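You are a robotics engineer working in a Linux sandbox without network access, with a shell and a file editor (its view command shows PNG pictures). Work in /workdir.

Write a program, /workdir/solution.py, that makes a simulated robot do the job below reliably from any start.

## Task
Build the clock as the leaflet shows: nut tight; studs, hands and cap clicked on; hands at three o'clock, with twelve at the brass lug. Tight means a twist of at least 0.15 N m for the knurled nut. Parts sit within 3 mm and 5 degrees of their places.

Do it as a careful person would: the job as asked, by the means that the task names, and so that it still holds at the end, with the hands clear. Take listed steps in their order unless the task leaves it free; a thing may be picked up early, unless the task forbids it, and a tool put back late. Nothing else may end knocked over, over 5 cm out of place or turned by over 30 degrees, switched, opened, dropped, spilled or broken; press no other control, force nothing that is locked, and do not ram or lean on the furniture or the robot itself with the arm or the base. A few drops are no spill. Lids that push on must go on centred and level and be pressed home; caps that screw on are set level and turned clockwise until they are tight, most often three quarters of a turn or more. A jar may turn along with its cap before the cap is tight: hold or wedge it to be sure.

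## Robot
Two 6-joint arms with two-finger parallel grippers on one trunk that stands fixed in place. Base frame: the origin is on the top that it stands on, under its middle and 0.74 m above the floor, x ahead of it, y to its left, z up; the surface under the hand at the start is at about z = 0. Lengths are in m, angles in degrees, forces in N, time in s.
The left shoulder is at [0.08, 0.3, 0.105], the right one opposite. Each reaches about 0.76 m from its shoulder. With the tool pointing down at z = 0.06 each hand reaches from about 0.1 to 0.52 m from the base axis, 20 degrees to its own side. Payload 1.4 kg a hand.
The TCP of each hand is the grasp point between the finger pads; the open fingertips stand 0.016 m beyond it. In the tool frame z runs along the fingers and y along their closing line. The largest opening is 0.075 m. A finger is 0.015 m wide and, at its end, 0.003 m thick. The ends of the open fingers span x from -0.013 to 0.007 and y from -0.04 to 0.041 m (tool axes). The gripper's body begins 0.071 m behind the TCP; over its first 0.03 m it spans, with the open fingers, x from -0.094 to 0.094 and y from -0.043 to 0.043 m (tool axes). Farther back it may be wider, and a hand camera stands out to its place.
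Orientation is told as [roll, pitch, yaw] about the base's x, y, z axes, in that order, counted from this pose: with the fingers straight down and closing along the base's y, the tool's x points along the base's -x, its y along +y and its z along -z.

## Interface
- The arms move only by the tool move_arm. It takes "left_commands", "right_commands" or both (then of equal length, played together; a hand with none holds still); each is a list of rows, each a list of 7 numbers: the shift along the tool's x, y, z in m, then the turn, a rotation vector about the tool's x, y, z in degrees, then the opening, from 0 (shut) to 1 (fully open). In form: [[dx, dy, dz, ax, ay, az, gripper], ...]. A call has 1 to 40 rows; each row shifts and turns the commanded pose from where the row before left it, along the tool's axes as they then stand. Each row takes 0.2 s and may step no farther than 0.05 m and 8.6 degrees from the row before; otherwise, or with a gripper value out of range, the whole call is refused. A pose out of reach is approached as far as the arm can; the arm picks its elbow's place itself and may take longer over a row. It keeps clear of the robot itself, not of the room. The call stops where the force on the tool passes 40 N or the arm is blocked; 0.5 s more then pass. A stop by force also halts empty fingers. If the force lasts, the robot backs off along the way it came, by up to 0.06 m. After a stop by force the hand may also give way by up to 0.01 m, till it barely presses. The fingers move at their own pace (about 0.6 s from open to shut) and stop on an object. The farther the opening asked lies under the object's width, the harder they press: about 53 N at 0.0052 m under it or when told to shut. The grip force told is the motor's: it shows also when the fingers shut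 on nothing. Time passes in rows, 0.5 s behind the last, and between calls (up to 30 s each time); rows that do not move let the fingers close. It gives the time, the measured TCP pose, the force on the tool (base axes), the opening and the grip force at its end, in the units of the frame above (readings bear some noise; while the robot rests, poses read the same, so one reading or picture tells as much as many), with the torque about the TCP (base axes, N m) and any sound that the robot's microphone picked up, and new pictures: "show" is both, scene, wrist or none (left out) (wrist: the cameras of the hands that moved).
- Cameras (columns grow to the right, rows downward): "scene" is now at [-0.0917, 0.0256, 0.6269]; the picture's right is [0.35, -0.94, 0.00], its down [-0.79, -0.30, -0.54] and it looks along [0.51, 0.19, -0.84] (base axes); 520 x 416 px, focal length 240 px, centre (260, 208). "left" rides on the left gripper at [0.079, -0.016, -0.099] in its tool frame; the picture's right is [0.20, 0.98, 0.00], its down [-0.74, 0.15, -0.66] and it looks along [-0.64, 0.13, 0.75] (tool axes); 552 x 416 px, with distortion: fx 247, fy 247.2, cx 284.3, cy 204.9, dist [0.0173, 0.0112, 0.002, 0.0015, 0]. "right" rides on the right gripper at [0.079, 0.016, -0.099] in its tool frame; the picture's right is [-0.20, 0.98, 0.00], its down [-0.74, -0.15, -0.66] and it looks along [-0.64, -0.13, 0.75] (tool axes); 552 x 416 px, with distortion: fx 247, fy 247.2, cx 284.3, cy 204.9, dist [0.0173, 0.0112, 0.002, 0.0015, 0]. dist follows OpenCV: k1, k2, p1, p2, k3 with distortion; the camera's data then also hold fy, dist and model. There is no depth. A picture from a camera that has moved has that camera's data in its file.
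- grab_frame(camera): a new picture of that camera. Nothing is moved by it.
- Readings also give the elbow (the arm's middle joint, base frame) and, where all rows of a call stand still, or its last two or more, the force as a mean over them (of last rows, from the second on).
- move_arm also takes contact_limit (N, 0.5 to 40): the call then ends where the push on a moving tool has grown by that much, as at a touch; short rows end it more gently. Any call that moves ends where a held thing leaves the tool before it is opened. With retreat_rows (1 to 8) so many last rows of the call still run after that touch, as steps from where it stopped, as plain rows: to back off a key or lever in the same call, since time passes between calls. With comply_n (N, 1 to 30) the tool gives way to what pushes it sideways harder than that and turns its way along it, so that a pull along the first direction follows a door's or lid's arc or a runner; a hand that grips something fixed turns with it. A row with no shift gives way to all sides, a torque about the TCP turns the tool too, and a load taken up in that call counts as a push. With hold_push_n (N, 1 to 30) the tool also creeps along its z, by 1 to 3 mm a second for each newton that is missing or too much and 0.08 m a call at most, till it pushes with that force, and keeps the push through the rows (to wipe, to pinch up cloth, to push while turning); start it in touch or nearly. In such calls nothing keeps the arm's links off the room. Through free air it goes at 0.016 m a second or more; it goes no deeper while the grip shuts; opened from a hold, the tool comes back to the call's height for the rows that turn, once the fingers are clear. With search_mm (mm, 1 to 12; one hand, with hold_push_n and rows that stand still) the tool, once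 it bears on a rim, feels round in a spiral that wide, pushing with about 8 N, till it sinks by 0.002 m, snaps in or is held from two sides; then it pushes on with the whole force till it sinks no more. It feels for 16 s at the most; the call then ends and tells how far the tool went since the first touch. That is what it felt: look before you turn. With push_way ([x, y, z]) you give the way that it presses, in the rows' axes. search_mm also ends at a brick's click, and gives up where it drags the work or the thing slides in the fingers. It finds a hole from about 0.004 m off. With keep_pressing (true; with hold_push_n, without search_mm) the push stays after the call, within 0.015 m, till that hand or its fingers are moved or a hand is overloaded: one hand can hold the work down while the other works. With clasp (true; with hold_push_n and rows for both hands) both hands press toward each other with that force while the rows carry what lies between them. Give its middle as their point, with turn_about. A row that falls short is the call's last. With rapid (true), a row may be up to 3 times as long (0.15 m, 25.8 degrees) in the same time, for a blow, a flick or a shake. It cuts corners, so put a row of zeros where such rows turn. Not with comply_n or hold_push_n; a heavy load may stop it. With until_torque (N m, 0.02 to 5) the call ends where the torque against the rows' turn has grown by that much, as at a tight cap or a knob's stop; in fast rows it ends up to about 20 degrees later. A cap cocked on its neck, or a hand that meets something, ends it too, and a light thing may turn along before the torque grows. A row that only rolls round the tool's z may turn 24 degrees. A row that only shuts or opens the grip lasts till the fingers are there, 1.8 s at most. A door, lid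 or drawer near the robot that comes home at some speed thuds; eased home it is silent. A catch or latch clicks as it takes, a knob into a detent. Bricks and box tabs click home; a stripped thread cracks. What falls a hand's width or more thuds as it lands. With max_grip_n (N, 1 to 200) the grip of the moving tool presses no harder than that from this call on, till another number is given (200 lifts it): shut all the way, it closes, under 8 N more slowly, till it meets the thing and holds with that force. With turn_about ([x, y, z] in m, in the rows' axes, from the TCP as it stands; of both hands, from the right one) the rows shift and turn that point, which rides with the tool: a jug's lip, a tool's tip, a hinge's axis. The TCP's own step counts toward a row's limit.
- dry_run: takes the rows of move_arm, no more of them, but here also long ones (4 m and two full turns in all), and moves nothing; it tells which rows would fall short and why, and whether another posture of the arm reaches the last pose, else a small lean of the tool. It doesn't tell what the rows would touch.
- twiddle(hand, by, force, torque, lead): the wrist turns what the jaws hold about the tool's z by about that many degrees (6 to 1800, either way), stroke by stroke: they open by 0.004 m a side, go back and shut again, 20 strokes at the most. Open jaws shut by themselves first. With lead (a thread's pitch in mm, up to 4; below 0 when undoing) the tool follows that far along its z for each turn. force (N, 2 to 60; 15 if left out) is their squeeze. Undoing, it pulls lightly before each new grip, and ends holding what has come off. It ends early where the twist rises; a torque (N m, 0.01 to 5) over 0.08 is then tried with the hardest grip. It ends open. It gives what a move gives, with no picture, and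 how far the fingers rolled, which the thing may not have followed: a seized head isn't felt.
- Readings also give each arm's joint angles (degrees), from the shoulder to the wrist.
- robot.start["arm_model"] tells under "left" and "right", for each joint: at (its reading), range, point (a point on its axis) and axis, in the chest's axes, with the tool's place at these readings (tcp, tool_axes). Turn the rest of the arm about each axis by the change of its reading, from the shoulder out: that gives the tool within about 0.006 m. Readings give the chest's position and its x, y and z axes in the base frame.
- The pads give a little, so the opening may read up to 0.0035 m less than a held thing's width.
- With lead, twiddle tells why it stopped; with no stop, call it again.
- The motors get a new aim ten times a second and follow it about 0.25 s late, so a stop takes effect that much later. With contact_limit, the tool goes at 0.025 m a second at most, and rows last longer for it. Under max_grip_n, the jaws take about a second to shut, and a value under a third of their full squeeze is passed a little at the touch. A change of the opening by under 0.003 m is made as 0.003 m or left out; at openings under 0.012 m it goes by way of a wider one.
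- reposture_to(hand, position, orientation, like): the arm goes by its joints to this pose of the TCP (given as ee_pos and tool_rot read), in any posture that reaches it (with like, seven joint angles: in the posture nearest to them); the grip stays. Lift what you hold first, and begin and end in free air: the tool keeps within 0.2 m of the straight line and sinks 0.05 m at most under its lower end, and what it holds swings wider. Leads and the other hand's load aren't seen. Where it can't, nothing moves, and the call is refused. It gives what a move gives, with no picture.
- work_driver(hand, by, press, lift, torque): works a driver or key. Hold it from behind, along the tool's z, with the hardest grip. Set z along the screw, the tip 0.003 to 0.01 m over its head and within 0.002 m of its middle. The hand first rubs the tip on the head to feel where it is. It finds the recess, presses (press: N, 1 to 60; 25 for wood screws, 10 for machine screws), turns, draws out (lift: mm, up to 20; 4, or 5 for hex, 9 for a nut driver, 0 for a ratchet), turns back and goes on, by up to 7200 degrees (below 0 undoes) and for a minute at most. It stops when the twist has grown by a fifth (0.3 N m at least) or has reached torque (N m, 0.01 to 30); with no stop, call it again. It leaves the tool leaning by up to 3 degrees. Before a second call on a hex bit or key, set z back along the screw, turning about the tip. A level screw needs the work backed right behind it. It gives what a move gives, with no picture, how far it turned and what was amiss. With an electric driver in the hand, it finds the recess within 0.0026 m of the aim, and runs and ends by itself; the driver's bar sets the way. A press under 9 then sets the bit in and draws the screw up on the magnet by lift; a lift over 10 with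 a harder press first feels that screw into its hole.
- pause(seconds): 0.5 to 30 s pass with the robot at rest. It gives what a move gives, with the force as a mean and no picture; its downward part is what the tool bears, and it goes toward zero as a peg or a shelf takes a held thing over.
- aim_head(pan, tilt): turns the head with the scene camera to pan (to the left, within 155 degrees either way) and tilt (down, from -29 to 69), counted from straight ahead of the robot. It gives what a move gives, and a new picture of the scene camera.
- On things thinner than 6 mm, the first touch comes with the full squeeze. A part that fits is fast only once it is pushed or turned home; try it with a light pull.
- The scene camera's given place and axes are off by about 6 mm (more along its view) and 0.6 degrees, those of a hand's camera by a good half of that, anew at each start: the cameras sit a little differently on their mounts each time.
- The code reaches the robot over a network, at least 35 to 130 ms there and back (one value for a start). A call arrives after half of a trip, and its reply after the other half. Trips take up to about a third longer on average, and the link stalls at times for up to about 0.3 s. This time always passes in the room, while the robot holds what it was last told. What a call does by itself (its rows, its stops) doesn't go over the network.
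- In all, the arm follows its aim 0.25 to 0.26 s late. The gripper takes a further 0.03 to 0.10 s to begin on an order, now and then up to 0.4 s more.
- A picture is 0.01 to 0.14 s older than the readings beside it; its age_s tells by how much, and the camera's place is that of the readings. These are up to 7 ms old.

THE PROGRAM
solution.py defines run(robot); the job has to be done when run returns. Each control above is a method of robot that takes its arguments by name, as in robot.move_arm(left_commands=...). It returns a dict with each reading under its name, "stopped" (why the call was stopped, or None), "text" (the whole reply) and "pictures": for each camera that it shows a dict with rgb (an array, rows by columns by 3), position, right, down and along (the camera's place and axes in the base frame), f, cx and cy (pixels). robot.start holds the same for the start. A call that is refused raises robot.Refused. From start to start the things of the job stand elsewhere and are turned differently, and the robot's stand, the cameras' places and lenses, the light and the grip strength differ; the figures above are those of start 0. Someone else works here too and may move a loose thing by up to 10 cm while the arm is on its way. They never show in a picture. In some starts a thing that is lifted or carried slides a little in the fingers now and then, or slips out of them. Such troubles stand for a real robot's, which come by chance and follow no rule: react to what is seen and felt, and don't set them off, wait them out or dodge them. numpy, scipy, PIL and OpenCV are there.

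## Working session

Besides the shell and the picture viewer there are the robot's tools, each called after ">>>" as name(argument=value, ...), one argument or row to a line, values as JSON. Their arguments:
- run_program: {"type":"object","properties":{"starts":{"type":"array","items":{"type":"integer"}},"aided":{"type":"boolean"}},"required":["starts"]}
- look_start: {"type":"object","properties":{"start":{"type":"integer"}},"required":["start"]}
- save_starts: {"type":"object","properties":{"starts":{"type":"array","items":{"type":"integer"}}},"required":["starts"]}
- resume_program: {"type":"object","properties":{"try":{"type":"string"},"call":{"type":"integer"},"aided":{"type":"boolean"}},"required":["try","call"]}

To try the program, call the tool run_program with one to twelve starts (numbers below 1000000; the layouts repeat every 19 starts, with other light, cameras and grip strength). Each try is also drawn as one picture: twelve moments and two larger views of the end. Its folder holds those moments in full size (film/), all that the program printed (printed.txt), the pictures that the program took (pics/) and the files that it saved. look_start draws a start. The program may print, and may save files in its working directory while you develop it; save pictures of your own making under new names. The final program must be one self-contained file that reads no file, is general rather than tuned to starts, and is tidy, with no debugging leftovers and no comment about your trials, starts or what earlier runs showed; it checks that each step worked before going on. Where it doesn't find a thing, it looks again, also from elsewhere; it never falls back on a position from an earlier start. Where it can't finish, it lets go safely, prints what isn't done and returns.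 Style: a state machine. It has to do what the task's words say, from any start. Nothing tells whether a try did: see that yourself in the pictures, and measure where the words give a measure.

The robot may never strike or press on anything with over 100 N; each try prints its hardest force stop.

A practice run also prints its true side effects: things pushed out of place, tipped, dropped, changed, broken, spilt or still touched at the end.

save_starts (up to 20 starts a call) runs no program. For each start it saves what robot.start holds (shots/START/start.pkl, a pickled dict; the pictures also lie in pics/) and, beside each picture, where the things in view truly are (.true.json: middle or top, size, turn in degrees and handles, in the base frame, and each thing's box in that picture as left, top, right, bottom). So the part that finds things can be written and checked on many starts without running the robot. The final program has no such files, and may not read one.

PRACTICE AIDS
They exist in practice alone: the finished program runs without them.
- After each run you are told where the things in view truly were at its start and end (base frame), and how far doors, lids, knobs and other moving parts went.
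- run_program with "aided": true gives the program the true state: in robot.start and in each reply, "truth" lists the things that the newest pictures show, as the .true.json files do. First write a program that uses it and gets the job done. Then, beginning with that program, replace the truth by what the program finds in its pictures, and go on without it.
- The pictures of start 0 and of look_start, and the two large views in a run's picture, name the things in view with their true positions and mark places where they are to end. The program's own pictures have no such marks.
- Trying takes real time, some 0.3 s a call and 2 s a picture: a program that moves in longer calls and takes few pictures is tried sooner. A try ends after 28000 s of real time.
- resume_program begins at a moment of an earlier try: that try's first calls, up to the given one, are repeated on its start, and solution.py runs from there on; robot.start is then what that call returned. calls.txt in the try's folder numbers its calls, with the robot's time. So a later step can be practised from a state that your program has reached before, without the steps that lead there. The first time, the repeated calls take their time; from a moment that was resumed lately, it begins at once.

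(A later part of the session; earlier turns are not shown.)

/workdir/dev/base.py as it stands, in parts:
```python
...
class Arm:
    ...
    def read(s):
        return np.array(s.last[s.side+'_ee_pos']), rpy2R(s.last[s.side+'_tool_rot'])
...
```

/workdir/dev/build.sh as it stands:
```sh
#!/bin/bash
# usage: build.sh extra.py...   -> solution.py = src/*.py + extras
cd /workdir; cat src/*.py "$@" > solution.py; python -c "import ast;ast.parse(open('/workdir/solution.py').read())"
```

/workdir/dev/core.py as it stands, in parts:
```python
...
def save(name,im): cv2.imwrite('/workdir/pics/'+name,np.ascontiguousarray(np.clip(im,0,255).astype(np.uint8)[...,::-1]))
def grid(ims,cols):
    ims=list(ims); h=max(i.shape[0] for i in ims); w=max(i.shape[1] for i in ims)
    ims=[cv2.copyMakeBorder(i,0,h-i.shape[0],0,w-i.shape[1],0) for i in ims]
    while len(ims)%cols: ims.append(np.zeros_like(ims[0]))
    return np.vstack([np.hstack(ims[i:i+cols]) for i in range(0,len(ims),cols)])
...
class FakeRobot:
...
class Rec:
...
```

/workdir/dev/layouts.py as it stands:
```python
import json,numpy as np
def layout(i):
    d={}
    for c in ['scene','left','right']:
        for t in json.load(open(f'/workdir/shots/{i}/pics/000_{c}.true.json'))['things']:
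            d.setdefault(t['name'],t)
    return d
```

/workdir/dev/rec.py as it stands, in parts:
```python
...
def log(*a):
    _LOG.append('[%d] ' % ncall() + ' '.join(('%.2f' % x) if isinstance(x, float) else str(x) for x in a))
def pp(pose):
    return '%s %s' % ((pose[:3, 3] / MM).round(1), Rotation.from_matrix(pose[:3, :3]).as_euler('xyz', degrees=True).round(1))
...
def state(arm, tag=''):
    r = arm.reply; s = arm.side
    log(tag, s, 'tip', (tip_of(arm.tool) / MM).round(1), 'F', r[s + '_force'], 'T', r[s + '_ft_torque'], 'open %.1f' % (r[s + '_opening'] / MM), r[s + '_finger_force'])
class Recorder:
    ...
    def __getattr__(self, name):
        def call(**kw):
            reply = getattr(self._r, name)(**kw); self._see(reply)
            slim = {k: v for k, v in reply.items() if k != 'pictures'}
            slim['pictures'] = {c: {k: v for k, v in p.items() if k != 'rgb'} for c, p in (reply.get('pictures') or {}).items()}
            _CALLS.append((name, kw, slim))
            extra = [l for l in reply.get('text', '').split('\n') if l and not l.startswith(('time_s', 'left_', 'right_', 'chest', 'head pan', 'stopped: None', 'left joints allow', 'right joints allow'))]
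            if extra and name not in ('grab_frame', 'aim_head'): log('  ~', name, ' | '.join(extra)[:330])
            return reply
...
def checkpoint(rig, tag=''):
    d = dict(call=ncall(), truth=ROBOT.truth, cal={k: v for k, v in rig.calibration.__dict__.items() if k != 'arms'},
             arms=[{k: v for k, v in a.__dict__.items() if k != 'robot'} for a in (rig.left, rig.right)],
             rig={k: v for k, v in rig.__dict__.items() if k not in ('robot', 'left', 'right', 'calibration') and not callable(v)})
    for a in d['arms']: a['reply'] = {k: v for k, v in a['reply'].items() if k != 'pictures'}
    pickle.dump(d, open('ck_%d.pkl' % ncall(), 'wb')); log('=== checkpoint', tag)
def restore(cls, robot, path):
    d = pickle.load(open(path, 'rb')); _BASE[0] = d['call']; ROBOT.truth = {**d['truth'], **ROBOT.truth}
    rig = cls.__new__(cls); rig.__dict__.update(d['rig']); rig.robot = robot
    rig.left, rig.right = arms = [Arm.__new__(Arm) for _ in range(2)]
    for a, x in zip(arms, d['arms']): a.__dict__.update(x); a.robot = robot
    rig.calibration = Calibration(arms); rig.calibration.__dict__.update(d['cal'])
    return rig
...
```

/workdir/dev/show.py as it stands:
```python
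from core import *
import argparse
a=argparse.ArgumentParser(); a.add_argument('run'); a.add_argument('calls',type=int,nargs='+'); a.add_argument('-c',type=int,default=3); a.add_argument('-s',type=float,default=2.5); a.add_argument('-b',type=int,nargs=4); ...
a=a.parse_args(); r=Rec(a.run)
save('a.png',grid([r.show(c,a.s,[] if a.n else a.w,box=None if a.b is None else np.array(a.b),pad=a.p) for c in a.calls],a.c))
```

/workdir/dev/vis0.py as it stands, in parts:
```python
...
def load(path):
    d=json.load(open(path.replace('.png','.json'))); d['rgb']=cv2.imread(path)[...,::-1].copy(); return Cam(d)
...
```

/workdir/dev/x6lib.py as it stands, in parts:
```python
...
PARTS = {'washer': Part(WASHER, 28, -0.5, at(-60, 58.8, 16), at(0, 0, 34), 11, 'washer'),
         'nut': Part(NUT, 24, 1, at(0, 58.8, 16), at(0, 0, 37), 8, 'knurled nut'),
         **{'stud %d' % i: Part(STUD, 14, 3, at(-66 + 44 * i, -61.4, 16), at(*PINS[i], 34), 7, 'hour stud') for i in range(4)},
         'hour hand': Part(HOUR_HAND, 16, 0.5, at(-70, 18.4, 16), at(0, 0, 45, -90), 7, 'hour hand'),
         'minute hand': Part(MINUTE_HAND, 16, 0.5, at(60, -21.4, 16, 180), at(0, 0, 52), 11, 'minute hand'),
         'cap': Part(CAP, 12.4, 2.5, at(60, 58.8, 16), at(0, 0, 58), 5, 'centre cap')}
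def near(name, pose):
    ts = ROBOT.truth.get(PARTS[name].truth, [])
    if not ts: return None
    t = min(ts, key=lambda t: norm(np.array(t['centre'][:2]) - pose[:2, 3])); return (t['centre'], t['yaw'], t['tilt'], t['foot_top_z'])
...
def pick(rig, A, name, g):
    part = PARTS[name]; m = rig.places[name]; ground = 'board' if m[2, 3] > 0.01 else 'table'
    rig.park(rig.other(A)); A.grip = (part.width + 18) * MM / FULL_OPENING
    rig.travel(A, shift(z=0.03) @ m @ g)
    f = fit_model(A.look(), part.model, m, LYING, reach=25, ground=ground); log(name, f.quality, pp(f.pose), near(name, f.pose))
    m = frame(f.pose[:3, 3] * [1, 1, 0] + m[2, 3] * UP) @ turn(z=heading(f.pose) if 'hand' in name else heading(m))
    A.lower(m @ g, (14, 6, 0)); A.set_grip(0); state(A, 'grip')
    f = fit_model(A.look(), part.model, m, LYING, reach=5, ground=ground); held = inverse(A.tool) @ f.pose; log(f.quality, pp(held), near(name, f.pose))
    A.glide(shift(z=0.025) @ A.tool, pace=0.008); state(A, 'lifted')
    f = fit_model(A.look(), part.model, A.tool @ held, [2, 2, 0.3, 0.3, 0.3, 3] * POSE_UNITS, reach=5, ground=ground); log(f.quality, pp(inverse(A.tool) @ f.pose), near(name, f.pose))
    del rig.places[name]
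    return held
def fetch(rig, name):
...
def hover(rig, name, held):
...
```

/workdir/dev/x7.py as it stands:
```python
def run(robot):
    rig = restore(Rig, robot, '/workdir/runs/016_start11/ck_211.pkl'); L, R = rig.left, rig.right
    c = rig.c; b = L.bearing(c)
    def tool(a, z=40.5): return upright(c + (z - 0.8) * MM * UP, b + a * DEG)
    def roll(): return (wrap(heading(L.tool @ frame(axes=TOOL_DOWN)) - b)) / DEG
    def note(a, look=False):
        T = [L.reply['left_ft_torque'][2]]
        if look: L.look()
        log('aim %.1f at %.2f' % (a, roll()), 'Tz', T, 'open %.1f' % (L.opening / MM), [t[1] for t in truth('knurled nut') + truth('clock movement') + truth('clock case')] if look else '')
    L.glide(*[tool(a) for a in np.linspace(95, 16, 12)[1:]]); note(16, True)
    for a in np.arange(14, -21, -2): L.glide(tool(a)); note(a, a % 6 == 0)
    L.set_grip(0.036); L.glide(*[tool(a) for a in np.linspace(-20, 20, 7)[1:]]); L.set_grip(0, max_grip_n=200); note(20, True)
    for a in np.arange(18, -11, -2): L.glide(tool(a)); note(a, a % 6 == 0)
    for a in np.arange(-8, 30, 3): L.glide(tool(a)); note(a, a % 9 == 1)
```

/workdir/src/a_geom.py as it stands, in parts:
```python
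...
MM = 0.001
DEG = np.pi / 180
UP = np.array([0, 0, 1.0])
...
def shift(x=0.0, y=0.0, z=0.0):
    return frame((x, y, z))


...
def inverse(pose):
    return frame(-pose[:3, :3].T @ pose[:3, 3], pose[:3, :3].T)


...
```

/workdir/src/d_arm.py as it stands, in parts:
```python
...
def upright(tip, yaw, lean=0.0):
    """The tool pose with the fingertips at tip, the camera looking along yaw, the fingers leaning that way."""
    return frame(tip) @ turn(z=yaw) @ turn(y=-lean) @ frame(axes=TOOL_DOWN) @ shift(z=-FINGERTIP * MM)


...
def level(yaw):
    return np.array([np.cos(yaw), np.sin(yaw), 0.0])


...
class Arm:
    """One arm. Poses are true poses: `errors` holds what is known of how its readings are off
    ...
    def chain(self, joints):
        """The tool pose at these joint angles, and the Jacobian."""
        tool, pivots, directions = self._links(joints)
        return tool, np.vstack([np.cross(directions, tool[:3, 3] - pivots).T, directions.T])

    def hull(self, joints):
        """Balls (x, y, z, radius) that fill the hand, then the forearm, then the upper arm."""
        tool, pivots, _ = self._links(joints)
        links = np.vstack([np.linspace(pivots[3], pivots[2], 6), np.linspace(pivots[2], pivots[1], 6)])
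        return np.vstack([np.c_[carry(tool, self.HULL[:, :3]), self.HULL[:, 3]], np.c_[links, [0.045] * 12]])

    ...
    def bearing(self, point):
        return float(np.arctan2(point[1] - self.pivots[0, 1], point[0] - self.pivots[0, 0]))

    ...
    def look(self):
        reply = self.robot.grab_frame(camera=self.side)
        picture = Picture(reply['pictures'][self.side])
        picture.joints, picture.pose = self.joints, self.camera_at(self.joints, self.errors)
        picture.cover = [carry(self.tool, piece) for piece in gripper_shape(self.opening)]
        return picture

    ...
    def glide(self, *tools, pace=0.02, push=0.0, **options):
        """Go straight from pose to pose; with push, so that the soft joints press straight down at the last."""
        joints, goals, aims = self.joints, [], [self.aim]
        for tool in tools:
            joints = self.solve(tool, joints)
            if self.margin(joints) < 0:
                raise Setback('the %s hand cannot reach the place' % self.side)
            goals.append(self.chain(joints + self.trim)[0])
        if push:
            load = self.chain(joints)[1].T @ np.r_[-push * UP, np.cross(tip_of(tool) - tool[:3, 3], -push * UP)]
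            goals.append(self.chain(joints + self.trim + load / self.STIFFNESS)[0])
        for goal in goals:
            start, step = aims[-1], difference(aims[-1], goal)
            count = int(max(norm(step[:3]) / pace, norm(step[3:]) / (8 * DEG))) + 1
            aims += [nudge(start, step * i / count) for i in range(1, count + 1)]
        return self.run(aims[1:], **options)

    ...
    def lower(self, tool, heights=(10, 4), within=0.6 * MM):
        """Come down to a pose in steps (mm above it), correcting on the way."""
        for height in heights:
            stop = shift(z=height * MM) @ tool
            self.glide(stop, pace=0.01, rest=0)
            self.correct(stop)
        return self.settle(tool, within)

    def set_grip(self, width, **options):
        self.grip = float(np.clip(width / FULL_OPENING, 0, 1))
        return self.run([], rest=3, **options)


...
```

```bash
cd /workdir && python - <<'E'
s=open('dev/x7.py').read()
s=s[:s.index("    L.glide(*[tool(a) for a in np.linspace(95, 16")]
s=s.replace("'open %.1f' % (L.opening / MM),","'open %.1f' % (L.opening / MM), L.reply['left_finger_force'],")
s+='''    L.set_grip(0, max_grip_n=200); L.glide(*[tool(a) for a in np.linspace(95, 20, 12)[1:]]); note(20, True)
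    for a in np.arange(16, -90, -4): L.glide(tool(a)); note(a, a % 12 == 0)
'''
open('dev/x7.py','w').write(s)
E
dev/build.sh dev/x6lib.py dev/x7.py dev/rec.py
```

```text
(no output)
```

>>> resume_program(
  try="016_start11",
  call=211,
  aided=true,
)

```text
start 11: the program ran to its end; ended at 446 s after 39 calls; force stops 0; side effects: clock nut is still touched; picture: runs/018_start11/film.png
truly, at the start (base frame, m): clock movement middle [0.5, 0.004, 0.027], turned 25.0 degrees; poured clock face middle [0.387, 0.367, 0.034], turned -99.0 degrees; washer middle [0.354, -0.009, 0.018], turned -71.0 degrees; hour hand middle [0.318, -0.029, 0.019], turned -71.0 degrees; minute hand middle [0.308, -0.12, 0.019], turned 19.0 degrees; centre cap middle [0.393, -0.122, 0.021], turned -71.0 degrees; drying puck middle [0.387, 0.367, 0.015], turned -119.0 degrees; clock case middle [0.357, 0.15, 0.021], turned -90.0 degrees; long frame rail middle [0.332, 0.505, 0.011], turned 0.0 degrees; peg board middle [0.318, -0.085, 0.01], turned -71.0 degrees; short frame rail middle [0.332, 0.554, 0.011], turned 0.0 degrees; long frame rail middle [0.332, 0.603, 0.011], turned 0.0 degrees; clock leaflet middle [0.67, 0.08, 0.133], turned -93.0 degrees; short frame rail middle [0.332, 0.652, 0.011], turned 0.0 degrees
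truly, at the end (base frame, m): clock movement middle [0.332, 0.152, 0.037], turned -93.0 degrees; poured clock face middle [0.336, 0.152, 0.03], turned -92.0 degrees; washer middle [0.337, 0.152, 0.035], turned -82.0 degrees; knurled nut middle [0.336, 0.152, 0.04], turned -172.0 degrees; hour hand middle [0.318, -0.029, 0.019], turned -71.0 degrees; minute hand middle [0.308, -0.12, 0.019], turned 19.0 degrees; centre cap middle [0.393, -0.122, 0.021], turned -71.0 degrees; clock case middle [0.356, 0.152, 0.021], turned -91.0 degrees; drying puck middle [0.388, 0.368, 0.015], turned -119.0 degrees; peg board middle [0.318, -0.085, 0.01], turned -71.0 degrees; clock leaflet middle [0.67, 0.08, 0.133], turned -93.0 degrees; long frame rail middle [0.332, 0.505, 0.011], turned 0.0 degrees; short frame rail middle [0.332, 0.554, 0.011], turned 0.0 degrees
```

```bash
cd /workdir; cat $(ls -d runs/*_start11 | tail -1)/log.txt | cut -c1-300
```

```text
[214] aim 20.0 at 20.93 Tz [0.03] open 21.3 49.60 [-121.0, -91.0, -90.0]
[215] aim 16.0 at 16.83 Tz [0.05] open 21.3 49.10 
[217] aim 12.0 at 13.23 Tz [0.04] open 21.1 48.30 [-129.0, -91.0, -90.0]
[218] aim 8.0 at 9.53 Tz [0.12] open 21.1 49.50 
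[219] aim 4.0 at 5.43 Tz [0.14] open 21.1 49.30 
[221] aim 0.0 at 1.73 Tz [0.18] open 21.1 49.60 [-140.0, -92.0, -91.0]
[222] aim -4.0 at -1.96 Tz [0.22] open 21.1 49.30 
[223] aim -8.0 at -5.56 Tz [0.24] open 21.1 49.00 
[225] aim -12.0 at -9.45 Tz [0.28] open 21.1 49.10 [-150.0, -92.0, -91.0]
[226] aim -16.0 at -12.85 Tz [0.35] open 21.3 48.90 
[227] aim -20.0 at -16.45 Tz [0.4] open 21.3 49.20 
[229] aim -24.0 at -19.94 Tz [0.45] open 21.3 49.70 [-160.0, -92.0, -91.0]
[230] aim -28.0 at -23.44 Tz [0.48] open 21.3 50.20 
[231] aim -32.0 at -27.53 Tz [0.52] open 21.3 50.40 
[233] aim -36.0 at -31.13 Tz [0.61] open 21.6 50.90 [-169.0, -93.0, -91.0]
[234] aim -40.0 at -35.02 Tz [0.63] open 21.6 52.30 
[235] aim -44.0 at -39.52 Tz [0.56] open 22.1 53.80 
[237] aim -48.0 at -44.01 Tz [0.45] open 22.4 54.50 [-171.0, -93.0, -91.0]
[238] aim -52.0 at -48.51 Tz [0.37] open 22.6 54.10 
[239] aim -56.0 at -53.60 Tz [0.25] open 22.6 53.70 
[241] aim -60.0 at -58.00 Tz [0.14] open 22.6 54.30 [-171.0, -92.0, -91.0]
[242] aim -64.0 at -62.40 Tz [0.11] open 22.4 54.00 
[243] aim -68.0 at -67.30 Tz [-0.02] open 21.8 52.20 
[245] aim -72.0 at -71.31 Tz [-0.02] open 21.3 49.90 [-170.0, -92.0, -91.0]
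[246] aim -76.0 at -74.39 Tz [0.14] open 21.1 49.00 
[247] aim -80.0 at -76.58 Tz [0.38] open 21.3 49.30 
[249] aim -84.0 at -78.88 Tz [0.59] open 21.6 51.20 [-171.0, -93.0, -91.0]
[250] aim -88.0 at -83.18 Tz [0.56] open 21.8 53.50 
```

```bash
cd /workdir && sed -i 's/A.lower(m @ g, (14, 6, 0))/A.lower(m @ g, (12, 4))/' dev/x6lib.py && cat > dev/x7.py <<'E'
def snap(rig, name):
    L = rig.left; part = PARTS[name]
    held = fetch(rig, name); seat, top = hover(rig, name, held); tool = seat @ inverse(held)
    L.lower(shift(z=(part.mouth + 2) * MM) @ tool, (4,), 0.4 * MM); L.look(); log(pp(inverse(seat) @ L.tool @ held), near(name, seat)); rig.held = held; rig.seat = seat; checkpoint(rig, name + ' above')
    for z in (part.mouth - 2, part.mouth - 5, -1):
        L.glide(shift(z=z * MM) @ tool, pace=0.003); log(z, pp(inverse(seat) @ L.tool @ held))
    L.look(); log(near(name, seat))
    for f in (4, 8, 12, 17, 24):
        L.glide(tool, push=f, pace=0.01); log('push', f, pp(inverse(seat) @ L.tool @ held), L.reply['left_force'])
        if 'click' in L.reply['text']: break
    L.look(); log(near(name, seat))
    L.glide(L.tool); L.set_grip((part.width + 16) * MM); L.glide(shift(z=0.04) @ L.tool); L.look(); log(near(name, seat)); rig.fitted.append(name); checkpoint(rig, name + ' on')
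def run(robot):
    rig = restore(Rig, robot, '/workdir/runs/016_start11/ck_211.pkl'); L, R = rig.left, rig.right
    c = rig.c; b = L.bearing(c)
    def tool(a, z=40.5): return upright(c + (z - 0.8) * MM * UP, b + a * DEG)
    L.set_grip(0, max_grip_n=200); L.glide(*[tool(a) for a in np.linspace(95, -18, 16)[1:]]); state(L); L.glide(tool(-14)); L.set_grip(0.04); L.glide(shift(z=0.04) @ L.tool); checkpoint(rig, 'nut tight')
    for name in ('stud 0', 'stud 1', 'hour hand', 'minute hand', 'cap'): snap(rig, name)
E
python - <<'E'
s=open('/workdir/dev/x7.py').read()
s=s.replace("L.glide(tool, push=f, pace=0.01)","L.glide(shift(z=-0.001) @ tool, push=f, pace=0.01)")
open('/workdir/dev/x7.py','w').write(s)
s=open('/workdir/src/d_arm.py').read()
s=s.replace("goals.append(self.chain(joints + self.trim + load / self.STIFFNESS)[0])","goals[-1] = self.chain(joints + self.trim + load / self.STIFFNESS)[0]")
open('/workdir/src/d_arm.py','w').write(s)
E
dev/build.sh dev/x6lib.py dev/x7.py dev/rec.py
```

```text
(no output)
```

>>> resume_program(
  try="016_start11",
  call=211,
  aided=true,
)

```text
start 11: the program ran to its end; ended at 686 s after 249 calls; force stops 1, the hardest at 40 N; side effects: none; picture: runs/019_start11/film.png
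truly, at the start (base frame, m): clock movement middle [0.5, 0.004, 0.027], turned 25.0 degrees; poured clock face middle [0.387, 0.367, 0.034], turned -99.0 degrees; washer middle [0.354, -0.009, 0.018], turned -71.0 degrees; hour hand middle [0.318, -0.029, 0.019], turned -71.0 degrees; minute hand middle [0.308, -0.12, 0.019], turned 19.0 degrees; centre cap middle [0.393, -0.122, 0.021], turned -71.0 degrees; drying puck middle [0.387, 0.367, 0.015], turned -119.0 degrees; clock case middle [0.357, 0.15, 0.021], turned -90.0 degrees; long frame rail middle [0.332, 0.505, 0.011], turned 0.0 degrees; peg board middle [0.318, -0.085, 0.01], turned -71.0 degrees; short frame rail middle [0.332, 0.554, 0.011], turned 0.0 degrees; long frame rail middle [0.332, 0.603, 0.011], turned 0.0 degrees; clock leaflet middle [0.67, 0.08, 0.133], turned -93.0 degrees; short frame rail middle [0.332, 0.652, 0.011], turned 0.0 degrees
truly, at the end (base frame, m): clock movement middle [0.333, 0.153, 0.037], turned -91.0 degrees; poured clock face middle [0.337, 0.152, 0.03], turned -92.0 degrees; washer middle [0.337, 0.152, 0.035], turned -82.0 degrees; knurled nut middle [0.337, 0.152, 0.04], turned -154.0 degrees; hour stud middle [0.4, 0.15, 0.04], turned -32.0 degrees; hour stud middle [0.335, 0.088, 0.04], turned -45.0 degrees; hour hand middle [0.32, 0.135, 0.037], turned -71.0 degrees; minute hand middle [0.367, 0.153, 0.054], turned -89.0 degrees; centre cap middle [0.339, 0.157, 0.066], turned 6.0 degrees; clock case middle [0.356, 0.151, 0.021], turned -91.0 degrees; drying puck middle [0.388, 0.368, 0.015], turned -119.0 degrees; peg board middle [0.318, -0.085, 0.01], turned -71.0 degrees; clock leaflet middle [0.67, 0.08, 0.133], turned -93.0 degrees; long frame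 rail middle [0.332, 0.505, 0.011], turned 0.0 degrees; short frame rail middle [0.332, 0.554, 0.011], turned 0.0 degrees
```

```bash
cd /workdir; grep -v settle $(ls -d runs/*_start11 | tail -1)/log.txt | cut -c1-260
```

```text
[213]  left tip [337.5 148.9  40.1] F [0.7, -0.8, -0.9] T [-0.02, 0.01, 0.31] open 21.3 49.80
[216] === checkpoint nut tight
[220] stud 0 0.95 [240.2 -46.7  16. ] [ -0.   -0.  -69.9] ([0.238, -0.043, 0.022], -71.0, 0, [0.016, 0.027])
[226] grip left tip [240.4 -46.4  18.5] F [0.2, 0.3, -0.6] T [-0.03, -0.02, 0.01] open 12.7 54.10
[227] 1.00 [-0.3 -0.  17.6] [ 179.8    0.2 -172.7] ([0.239, -0.043, 0.022], -71.0, 0, [0.016, 0.027])
[228] lifted left tip [240.2 -45.7  37.9] F [0.0, -0.8, 0.0] T [0.01, 0.01, -0.02] open 12.7 54.10
[229] 1.00 [-0.2  0.1 17.5] [ 179.8    0.2 -172.8] ([0.239, -0.042, 0.041], -71.0, 1, [0.035, 0.046])
[233] in hand 0.72 [-0.06  0.28  0.   -0.   -0.   -0.02] ([0.398, 0.149, 0.054], -32.0, 0, [0.049, 0.06])
[233] case 0.81 [ 0.08  2.11 -0.63 -0.26  0.15 -1.34]
[241] [0.6 0.3 9. ] [-0.1  0.2 -0. ] ([0.401, 0.15, 0.049], -32.0, 0, [0.043, 0.054])
[241] === checkpoint stud 0 above
[242] 5 [-0.   0.1  4.2] [-0.1  0.1 -0. ]
[243] 2 [0.1 0.3 1.7] [-0.  0. -0.]
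[244] -1 [0.3 0.2 1.4] [-0.  -0.1 -0.1]
[245] ([0.4, 0.151, 0.041], -32.0, 0, [0.036, 0.047])
[246] push 4 [0.5 0.  0.4] [-0.  -0.2 -0.1] [0.8, -0.2, 6.3]
[247] push 8 [ 0.3  0.6 -0.1] [ 0.1 -0.3 -0. ] [-0.8, -0.7, 6.9]
[248]   ~ move_arm heard: snap
[248] push 12 [ 0.6 -0.  -1.6] [ 0.  -0.3 -0.1] [-0.2, 0.1, 11.7]
[249] push 17 [ 0.7  0.2 -2.4] [ 0.  -0.4 -0.1] [1.2, -0.1, 16.7]
[250] push 24 [ 0.8  0.2 -3.5] [-0.  -0.1 -0.1] [-1.1, -0.6, 22.3]
[251] ([0.4, 0.15, 0.04], -32.0, 0, [0.034, 0.045])
[255] ([0.4, 0.15, 0.04], -32.0, 0, [0.034, 0.045])
[255] === checkpoint stud 0 on
[259] stud 1 0.92 [255.2 -87.9  16. ] [ -0.   -0.  -69.9] ([0.253, -0.084, 0.022], -71.0, 0, [0.016, 0.027])
[268] grip left tip [255.6 -87.7  20.1] F [-0.1, 0.8, 0.9] T [-0.03, 0.03, 0.02] open 12.7 54.10
[269] 1.00 [-1.4  0.2 19.1] [ 179.9   -0.  -173.5] ([0.254, -0.085, 0.022], -71.0, 0, [0.017, 0.028])
[270] lifted left tip [255.6 -86.8  47.3] F [-0.5, 1.2, 0.5] T [-0.01, 0.0, -0.02] open 12.7 54.10
[271] 1.00 [-1.4  0.3 19.1] [ 179.9   -0.  -173.5] ([0.253, -0.084, 0.05], -71.0, 0, [0.044, 0.055])
[275] in hand 0.55 [-0.17  0.24  0.   -0.   -0.   -0.01] ([0.333, 0.085, 0.058], -45.0, 1, [0.053, 0.064])
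[275] case 0.81 [-0.39  1.44 -0.54 -0.37  0.24 -1.71]
[282] [-0.4  0.   8.6] [-0.1  0.3  0. ] ([0.333, 0.089, 0.05], -45.0, 0, [0.044, 0.055])
[282] === checkpoint stud 1 above
[283] 5 [0.5 0.2 6.4] [-0.  0.  0.]
[284] 2 [1.1 0.3 4.1] [ 0.  -0.2  0. ]
[285] -1 [1.  0.2 0.8] [ 0.  -0.1  0. ]
[286] ([0.334, 0.088, 0.042], -45.0, 1, [0.037, 0.048])
[287] push 4 [ 1.4  0.3 -0.9] [ 0.1 -0.3  0. ] [0.4, -0.6, 5.7]
[288] push 8 [ 1.3  0.6 -1.4] [ 0.  -0.2  0. ] [1.7, -1.2, 9.8]
[289] push 12 [ 1.3  0.4 -2. ] [ 0.1 -0.1 -0.1] [0.3, -0.7, 10.9]
[290] push 17 [ 1.1  0.6 -2.6] [ 0.1 -0.1  0. ] [1.6, -0.7, 17.1]
[291]   ~ move_arm heard: snap
[291] push 24 [ 1.3  0.5 -4.5] [ 0.2  0.  -0.1] [1.0, -0.8, 23.3]
[292] ([0.335, 0.088, 0.04], -45.0, 0, [0.034, 0.045])
[296] ([0.335, 0.088, 0.04], -45.0, 0, [0.034, 0.045])
[296] === checkpoint stud 1 on
[300] hour hand 1.00 [314.2 -16.   16.1] [ -0.   -0.  -70.3] ([0.318, -0.029, 0.019], -71.0, 0, [0.016, 0.022])
[309] grip left tip [313.9 -15.8  15.4] F [-1.2, -0.6, 0.8] T [0.0, -0.02, -0.01] open 14.8 54.30
[310] 1.00 [ 0.1  0.2 14.4] [-179.9    0.2  177.6] ([0.318, -0.029, 0.019], -69.0, 0, [0.016, 0.022])
[311] lifted left tip [313.5 -15.5  36.1] F [0.3, 0.1, 0.1] T [-0.02, 0.0, 0.03] open 14.8 53.60
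[312] 1.00 [ 0.1  0.2 14.4] [-179.9    0.2  177.9] ([0.318, -0.029, 0.039], -69.0, 0, [0.036, 0.042])
[316] in hand 0.96 [-0.05  0.11 -0.   -0.    0.   -0.26] ([0.334, 0.132, 0.076], -90.0, 0, [0.073, 0.079])
[316] case 0.77 [ 0.37  0.66 -1.23 -0.39 -0.19 -1.74]
[324] [ 0.5 -1.7 17.5] [ 0.6 -0.8 -0.1] ([0.334, 0.133, 0.066], -91.0, 1, [0.063, 0.07])
[324] === checkpoint hour hand above
[325] 5 [ 0.1 -1.5 17.1] [ 1.  -1.  -0.1]
[326] 2 [ 0.2 -1.5 16.8] [ 1.  -1.1 -0.1]
[327] -1 [ 0.1 -1.5 16.7] [ 1.1 -1.2 -0.1]
[328] ([0.334, 0.133, 0.066], -91.0, 1, [0.063, 0.07])
[329] push 4 [ 0.8 -1.8 16. ] [ 1.3 -1.3 -0.2] [-3.7, -3.2, 22.7]
[330] push 8 [ 0.5 -2.7 14.6] [ 1.  -1.2 -0.2] [-3.0, -2.4, 25.1]
[331] push 12 [ 0.1 -4.  11.2] [ 0.4 -0.9 -0.1] [-4.2, -2.8, 27.2]
[332] push 17 [ 0.5 -4.2  9.9] [ 0.3 -0.9 -0.1] [-3.2, -2.7, 31.9]
[333]   ~ move_arm stops so far: 1, the hardest at 40 N | stopped in row 3 (left hand): the force on the tool passed its limit at 40 N (the readings are from after the stop); the commanded pose is now the measured one
[333] push 24 [ 1.4 -1.4  7.5] [ 0.8 -0.8  0. ] [-0.1, -0.2, 0.5]
[334] ([0.337, 0.136, 0.052], -79.0, 45, [0.032, 0.073])
[335]   ~ move_arm stops so far: 1, the hardest at 40 N
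[336]   ~ move_arm stops so far: 1, the hardest at 40 N
[337]   ~ move_arm stops so far: 1, the hardest at 40 N
[338] ([0.32, 0.135, 0.037], -71.0, 178, [0.033, 0.041])
[338] === checkpoint hour hand on
[338] spot 0.19 0.12 0.07
[339]   ~ move_arm stops so far: 1, the hardest at 40 N
[340]   ~ move_arm stops so far: 1, the hardest at 40 N
[341]   ~ move_arm stops so far: 1, the hardest at 40 N
[342] minute hand 0.93 [ 318.4 -146.4   16. ] [ -0.    0.  110.3] ([0.308, -0.12, 0.019], 19.0, 0, [0.016, 0.022])
[343]   ~ move_arm stops so far: 1, the hardest at 40 N
[344]   ~ move_arm stops so far: 1, the hardest at 40 N
[345]   ~ move_arm stops so far: 1, the hardest at 40 N
[346]   ~ move_arm stops so far: 1, the hardest at 40 N
[346] grip right tip [ 318.2 -147.3   16. ] F [-0.8, 0.1, 1.1] T [-0.02, 0.02, 0.0] open 14.8 53.90
[347] 0.83 [ 0.2 -0.5 15.1] [ 179.9   -0.  -179.4] ([0.308, -0.12, 0.019], 19.0, 0, [0.016, 0.022])
[348]   ~ move_arm stops so far: 1, the hardest at 40 N
[348] lifted right tip [ 317.7 -148.1   37.5] F [0.2, 0.1, -0.4] T [-0.01, -0.04, -0.04] open 14.8 53.90
[349] 0.92 [-0.1 -0.1 15.1] [ 179.9   -0.  -179. ] ([0.307, -0.121, 0.04], 19.0, 1, [0.037, 0.043])
[350]   ~ move_arm stops so far: 1, the hardest at 40 N
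[351]   ~ move_arm stops so far: 1, the hardest at 40 N
[352]   ~ move_arm stops so far: 1, the hardest at 40 N
[353]   ~ move_arm stops so far: 1, the hardest at 40 N
[353] touch right tip [186.7 115.4   3.1] F [0.2, 1.7, 3.2] T [-0.05, -0.01, -0.01] open 14.8 54.20
[353] [187.  114.9   3. ] [ 0.1 -0.4 58.3]
[354]   ~ move_arm stops so far: 1, the hardest at 40 N
[355]   ~ move_arm stops so far: 1, the hardest at 40 N
[356] put 0.97 [188.2 116.    0. ] [ 0.   0.  57.8] ([0.204, 0.137, 0.002], -33.0, 2, [-0.002, 0.007])
[357]   ~ move_arm stops so far: 1, the hardest at 40 N
[358]   ~ move_arm stops so far: 1, the hardest at 40 N
[359]   ~ move_arm stops so far: 1, the hardest at 40 N
[360]   ~ move_arm stops so far: 1, the hardest at 40 N
[361] minute hand 0.88 [188.  108.3  -0. ] [-0.   0.  57.1] ([0.204, 0.137, 0.002], -33.0, 2, [-0.002, 0.007])
[362]   ~ move_arm stops so far: 1, the hardest at 40 N
[363]   ~ move_arm stops so far: 1, the hardest at 40 N
[364]   ~ move_arm stops so far: 1, the hardest at 40 N
[365]   ~ move_arm stops so far: 1, the hardest at 40 N
[366]   ~ move_arm stops so far: 1, the hardest at 40 N
[367]   ~ move_arm stops so far: 1, the hardest at 40 N
[368]   ~ move_arm stops so far: 1, the hardest at 40 N
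[369]   ~ move_arm stops so far: 1, the hardest at 40 N
[370]   ~ move_arm stops so far: 1, the hardest at 40 N
[370] grip left tip [187.6 107.5   1. ] F [-0.2, -0.6, 3.1] T [0.05, -0.01, -0.01] open 14.8 53.90
[371] 1.00 [-1.3  0.3 16. ] [ 180.     0.1 -179.5] ([0.204, 0.137, 0.002], -34.0, 2, [-0.002, 0.007])
[372]   ~ move_arm stops so far: 1, the hardest at 40 N
[372] lifted left tip [189.  106.1  21.6] F [-0.6, 0.6, 0.0] T [-0.03, -0.01, -0.01] open 14.8 53.90
[373] 1.00 [-1.3  0.3 16. ] [ 180.     0.1 -179.5] ([0.205, 0.136, 0.023], -33.0, 1, [0.019, 0.027])
[374]   ~ move_arm stops so far: 1, the hardest at 40 N
[375]   ~ move_arm stops so far: 1, the hardest at 40 N
[376]   ~ move_arm stops so far: 1, the hardest at 40 N
[377] in hand 0.99 [ 0.03  0.04 -0.   -0.    0.    0.07] ([0.364, 0.149, 0.067], -90.0, 3, [0.062, 0.072])
[377] case 0.88 [ 0.05  2.38 -1.22 -0.1  -0.07 -1.47]
[378]   ~ move_arm stops so far: 1, the hardest at 40 N
[379]   ~ move_arm stops so far: 1, the hardest at 40 N
[380]   ~ move_arm stops so far: 1, the hardest at 40 N
[381]   ~ move_arm stops so far: 1, the hardest at 40 N
[382]   ~ move_arm stops so far: 1, the hardest at 40 N
[383]   ~ move_arm stops so far: 1, the hardest at 40 N
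[384]   ~ move_arm stops so far: 1, the hardest at 40 N
[385] [ 0.4  0.7 11.7] [ 0.2  0.2 -0.1] ([0.366, 0.153, 0.065], -90.0, 2, [0.061, 0.07])
[385] === checkpoint minute hand above
[386]   ~ move_arm stops so far: 1, the hardest at 40 N
[386] 9 [ 0.6  0.4 11.4] [-0.  -0.2 -0.1]
[387]   ~ move_arm stops so far: 1, the hardest at 40 N
[387] 6 [ 0.5  0.2 11.2] [-0.  -0.2 -0.1]
[388]   ~ move_arm stops so far: 1, the hardest at 40 N
[388] -1 [ 0.4 -0.  10.6] [ 0.  -0.4 -0.1]
[389] ([0.366, 0.153, 0.065], -90.0, 2, [0.061, 0.069])
[390]   ~ move_arm stops so far: 1, the hardest at 40 N
[390] push 4 [ 0.4  0.4 10.2] [-0.2 -0.9 -0.1] [-0.1, 0.0, 11.2]
[391]   ~ move_arm stops so far: 1, the hardest at 40 N
[391] push 8 [0.5 0.4 9.8] [-0.2 -0.9 -0.1] [-0.2, 0.4, 14.6]
[392]   ~ move_arm stops so far: 1, the hardest at 40 N
[392] push 12 [0.7 0.6 9. ] [ 0.  -0.7 -0.1] [-1.1, -0.1, 17.6]
[393]   ~ move_arm stops so far: 1, the hardest at 40 N
[393] push 17 [0.7 1.  8.6] [ 0.1 -0.7  0. ] [-0.5, 0.6, 23.3]
[394]   ~ move_arm stops so far: 1, the hardest at 40 N
[394] push 24 [-1.3  1.1  4.3] [ 0.7 -0.1 -0.1] [-0.4, 0.3, 28.1]
[395] ([0.366, 0.153, 0.066], -90.0, 1, [0.062, 0.069])
[396]   ~ move_arm stops so far: 1, the hardest at 40 N
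[397]   ~ move_arm stops so far: 1, the hardest at 40 N
[398]   ~ move_arm stops so far: 1, the hardest at 40 N
[399] ([0.366, 0.152, 0.055], -90.0, 14, [0.044, 0.067])
[399] === checkpoint minute hand on
[399] spot 0.19 0.12 0.07
[400]   ~ move_arm stops so far: 1, the hardest at 40 N
[401]   ~ move_arm stops so far: 1, the hardest at 40 N
[402] cap 1.00 [ 392.9 -120.8   16. ] [ -0.    0.  -70.1] ([0.393, -0.122, 0.021], -71.0, 0, [0.016, 0.026])
[403]   ~ move_arm stops so far: 1, the hardest at 40 N
[404]   ~ move_arm stops so far: 1, the hardest at 40 N
[405]   ~ move_arm stops so far: 1, the hardest at 40 N
[406]   ~ move_arm stops so far: 1, the hardest at 40 N
[407]   ~ move_arm stops so far: 1, the hardest at 40 N
[407] grip right tip [ 392.5 -121.1   16.9] F [0.8, 0.4, 0.2] T [0.0, 0.03, 0.01] open 10.9 53.80
[408] 0.60 [ 0.1 -0.2 15.9] [-179.9    0.   -81.8] ([0.393, -0.123, 0.021], -71.0, 0, [0.016, 0.026])
[409]   ~ move_arm stops so far: 1, the hardest at 40 N
[409] lifted right tip [ 391.7 -121.7   36. ] F [-0.5, 0.1, -0.3] T [-0.01, -0.01, 0.01] open 10.9 54.20
[410] 0.60 [ 0.  -0.3 15.9] [-179.9    0.   -81.8] ([0.392, -0.123, 0.04], -71.0, 1, [0.035, 0.045])
[411]   ~ move_arm stops so far: 1, the hardest at 40 N
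[412]   ~ move_arm stops so far: 1, the hardest at 40 N
[413]   ~ move_arm stops so far: 1, the hardest at 40 N
[414]   ~ move_arm stops so far: 1, the hardest at 40 N
[414] touch right tip [186.7 115.    4.3] F [0.6, 2.4, 2.6] T [-0.01, 0.0, 0.03] open 10.9 53.70
[414] [186.9 114.9   3.3] [  0.3   0.1 -25.1]
[415]   ~ move_arm stops so far: 1, the hardest at 40 N
[416]   ~ move_arm stops so far: 1, the hardest at 40 N
[417] put 0.78 [187.4 116.9   0. ] [ -0.    0.  -24.9] ([0.187, 0.112, 0.005], -26.0, 0, [0.0, 0.01])
[418]   ~ move_arm stops so far: 1, the hardest at 40 N
[419]   ~ move_arm stops so far: 1, the hardest at 40 N
[420]   ~ move_arm stops so far: 1, the hardest at 40 N
[421]   ~ move_arm stops so far: 1, the hardest at 40 N
[422] cap 0.91 [188.3 107.4  -0. ] [  0.   -0.  -25.1] ([0.187, 0.112, 0.005], -26.0, 0, [0.0, 0.01])
[423]   ~ move_arm stops so far: 1, the hardest at 40 N
[424]   ~ move_arm stops so far: 1, the hardest at 40 N
[425]   ~ move_arm stops so far: 1, the hardest at 40 N
[426]   ~ move_arm stops so far: 1, the hardest at 40 N
[427]   ~ move_arm stops so far: 1, the hardest at 40 N
[428]   ~ move_arm stops so far: 1, the hardest at 40 N
[429]   ~ move_arm stops so far: 1, the hardest at 40 N
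[430]   ~ move_arm stops so far: 1, the hardest at 40 N
[431]   ~ move_arm stops so far: 1, the hardest at 40 N
[431] grip left tip [188.7 107.3   2.3] F [-0.2, -0.7, 0.5] T [0.02, 0.0, -0.01] open 10.7 53.80
[432] 1.00 [-0.2  0.2 17.3] [180.   -0.1 148.9] ([0.188, 0.111, 0.005], -26.0, 0, [0.0, 0.01])
[433]   ~ move_arm stops so far: 1, the hardest at 40 N
[433] lifted left tip [188.5 108.1  26.5] F [0.6, 0.9, -0.5] T [0.05, 0.01, 0.0] open 10.7 53.90
[434] 0.64 [-0.1  0.1 17.3] [180.   -0.1 148.9] ([0.188, 0.112, 0.029], -26.0, 0, [0.024, 0.034])
[435]   ~ move_arm stops so far: 1, the hardest at 40 N
[436]   ~ move_arm stops so far: 1, the hardest at 40 N
[437]   ~ move_arm stops so far: 1, the hardest at 40 N
[438] in hand 0.64 [-0.4  -0.08 -0.01  0.   -0.   -0.01] ([0.333, 0.149, 0.069], 1.0, 1, [0.064, 0.074])
[438] case 0.88 [ 0.63  2.55 -0.9  -0.08 -0.16 -1.31]
[439]   ~ move_arm stops so far: 1, the hardest at 40 N
[440]   ~ move_arm stops so far: 1, the hardest at 40 N
[441]   ~ move_arm stops so far: 1, the hardest at 40 N
[442]   ~ move_arm stops so far: 1, the hardest at 40 N
[443]   ~ move_arm stops so far: 1, the hardest at 40 N
[444]   ~ move_arm stops so far: 1, the hardest at 40 N
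[445]   ~ move_arm stops so far: 1, the hardest at 40 N
[446] [-0.5  1.1  5.5] [ 0.4  0.3 -0. ] ([0.336, 0.153, 0.068], 1.0, 0, [0.063, 0.073])
[446] === checkpoint cap above
[447]   ~ move_arm stops so far: 1, the hardest at 40 N
[447] 3 [0.3 1.  5.3] [0.4 0.1 0.1]
[448]   ~ move_arm stops so far: 1, the hardest at 40 N
[448] 0 [0.3 0.9 5. ] [ 0.3 -0.   0.1]
[449]   ~ move_arm stops so far: 1, the hardest at 40 N
[449] -1 [0.2 0.9 5. ] [ 0.1 -0.2  0.1]
[450] ([0.336, 0.154, 0.068], 1.0, 0, [0.063, 0.073])
[451]   ~ move_arm stops so far: 1, the hardest at 40 N
[451] push 4 [0.4 1.1 4.3] [ 0.3 -0.2  0.1] [-0.2, 0.0, 7.2]
[452]   ~ move_arm stops so far: 1, the hardest at 40 N
[452] push 8 [0.4 1.1 3.9] [ 0.3 -0.3 -0. ] [0.2, -1.2, 12.9]
[453]   ~ move_arm stops so far: 1, the hardest at 40 N
[453] push 12 [0.4 1.2 3.4] [ 0.3 -0.1  0.1] [-1.3, -0.5, 14.2]
[454]   ~ move_arm stops so far: 1, the hardest at 40 N
[454] push 17 [0.5 1.6 2.8] [ 0.3 -0.3  0.1] [-0.4, 0.1, 19.6]
[455]   ~ move_arm stops so far: 1, the hardest at 40 N
[455] push 24 [0.5 1.7 1.8] [ 0.6 -0.3 -0. ] [-1.7, -0.2, 25.9]
[456] ([0.336, 0.154, 0.068], 1.0, 1, [0.063, 0.073])
[457]   ~ move_arm stops so far: 1, the hardest at 40 N
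[458]   ~ move_arm stops so far: 1, the hardest at 40 N
[459]   ~ move_arm stops so far: 1, the hardest at 40 N
[460] ([0.339, 0.157, 0.066], 6.0, 36, [0.057, 0.075])
[460] === checkpoint cap on
```

```bash
cd /workdir/dev && sed -i "s/'stopped: None', /'stopped: None', 'stops so far', /" rec.py && python show.py 019 233 241 245 255 316 324 377 385 399 438 446 450 -c 4 -s 3.2 -b 195 150 340 285
```

```text
(no output)
```

View /workdir/pics/a.png

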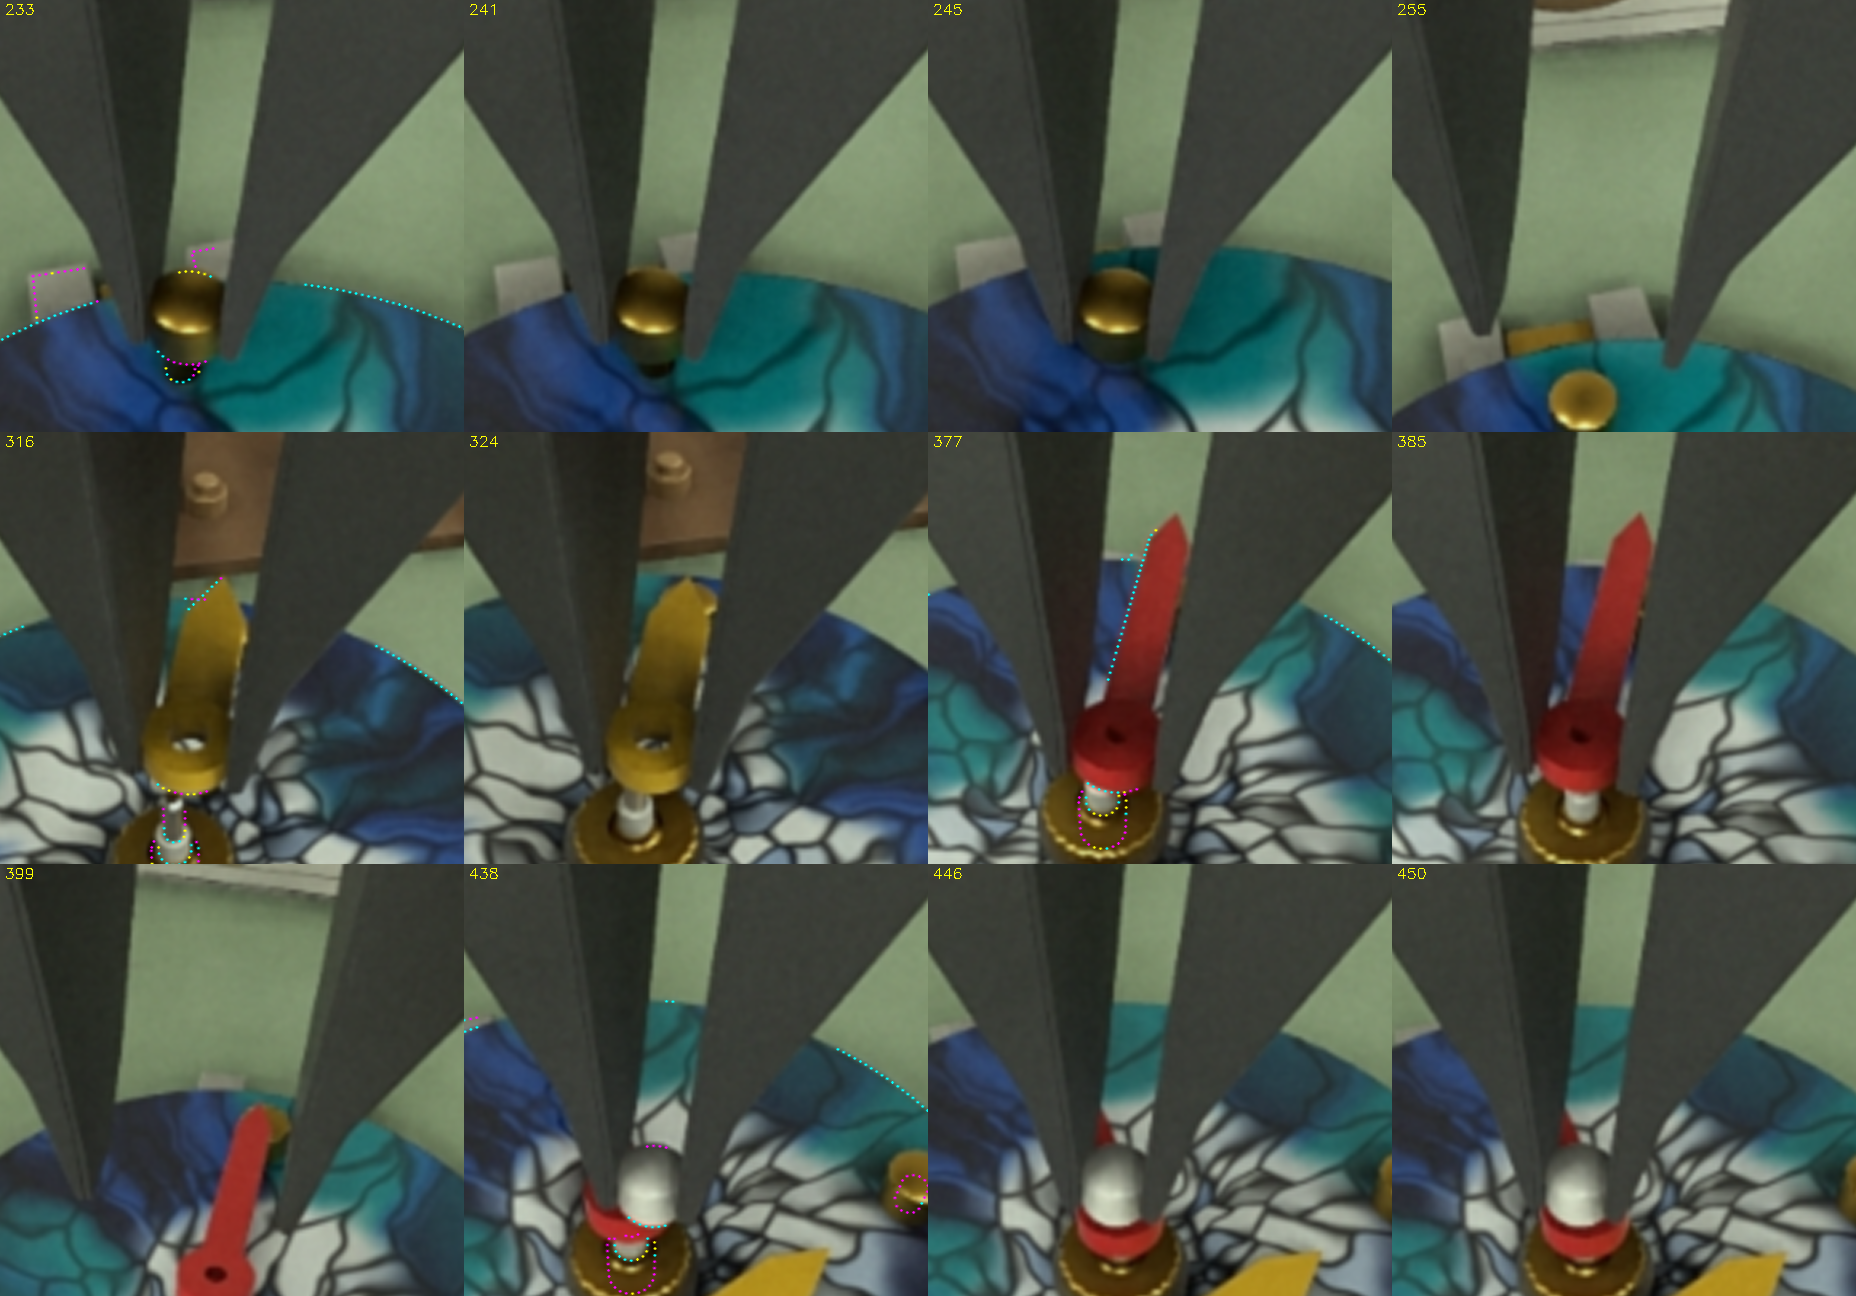

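```bash
cd /workdir/dev && python - <<'E'
from core import *
from layouts import layout
r=Rec('019')
print({k:v for k,v in r.calls[247][2].items() if not k.startswith(('left','right','chest','truth','text','pictures'))})
for c in (233,275,316,324,377): print(c,[(t['name'],t['centre']) for t in r.calls[c-1][2]['truth'] if t['name'] in('clock movement','knurled nut','poured clock face')])
print(layout(15)['clock leaflet'])
r=Rec('011_start15')
last=None
for i,(n,kw,rep) in enumerate(r.calls,1):
    for t in rep.get('truth') or []:
        if t['name']=='clock leaflet' and (t['centre'],t['yaw'])!=last: last=(t['centre'],t['yaw']); print(i,last)
ck=pickle.load(open('/workdir/runs/011_start15/ck_100.pkl','rb'))
for side in ('left','right'):
  A=Arm(FakeRobot(15),side)
  l=layout(15)['clock leaflet']; n=level((l['yaw']+90)*DEG); c=np.array(l['centre'])
  for i,(nm,kw,rep) in enumerate(r.calls,1):
    if nm=='move_arm' and side+'_commands' in kw:
        h=A.hull(np.radians(rep[side+'_joint angles'])[A.real]); d=(h[:,:3]-c)@n+h[:,3]; k=d.argmax()
        if d[k]>-0.1: print(side,i,k,h[k].round(3),d[k].round(3))
ims=[]
for i in (15,7,3):
    s=FakeRobot(i).start
    ims+= [s['pictures'][c]['rgb'] for c in ('scene','left','right')]
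save('a.png',grid(ims,3))
E
```

```text
{'stopped': None, 'time_s': 453.9, 'head pan, tilt': [13.5, 53.9], 'heard': 'snap'}
233 [('clock movement', [0.332, 0.152, 0.037]), ('poured clock face', [0.336, 0.152, 0.03]), ('knurled nut', [0.336, 0.152, 0.04])]
275 [('clock movement', [0.332, 0.152, 0.037]), ('poured clock face', [0.336, 0.152, 0.03]), ('knurled nut', [0.336, 0.152, 0.04])]
316 [('clock movement', [0.332, 0.152, 0.037]), ('poured clock face', [0.336, 0.152, 0.03]), ('knurled nut', [0.336, 0.152, 0.04])]
324 [('clock movement', [0.333, 0.152, 0.036]), ('poured clock face', [0.337, 0.152, 0.03]), ('knurled nut', [0.337, 0.152, 0.04])]
377 [('clock movement', [0.333, 0.153, 0.037]), ('poured clock face', [0.337, 0.152, 0.03]), ('knurled nut', [0.337, 0.152, 0.04])]
{'name': 'clock leaflet', 'centre': [0.563, 0.092, 0.133], 'size': [0.42, 0.193, 0.265], 'yaw': -81.0, 'tilt': 0, 'foot_top_z': [0.0, 0.265], 'box': [186, 72, 323, 174]}
1 ([0.563, 0.092, 0.133], -81.0)
98 ([0.585, 0.091, 0.133], -77.0)
right 82 5 [ 0.443 -0.045  0.121  0.045] -0.095
right 85 5 [ 0.447 -0.047  0.115  0.045] -0.092
right 86 5 [ 0.448 -0.046  0.109  0.045] -0.09
right 87 5 [ 0.449 -0.045  0.108  0.045] -0.089
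right 89 5 [ 0.446 -0.048  0.097  0.045] -0.092
right 91 5 [ 0.448 -0.047  0.092  0.045] -0.091
right 93 5 [ 0.448 -0.046  0.089  0.045] -0.09
right 94 5 [ 0.449 -0.045  0.082  0.045] -0.089
right 96 5 [ 0.449 -0.045  0.083  0.045] -0.089
right 98 5 [ 0.467 -0.073  0.094  0.045] -0.075
right 100 5 [ 0.467 -0.074  0.187  0.045] -0.076
```

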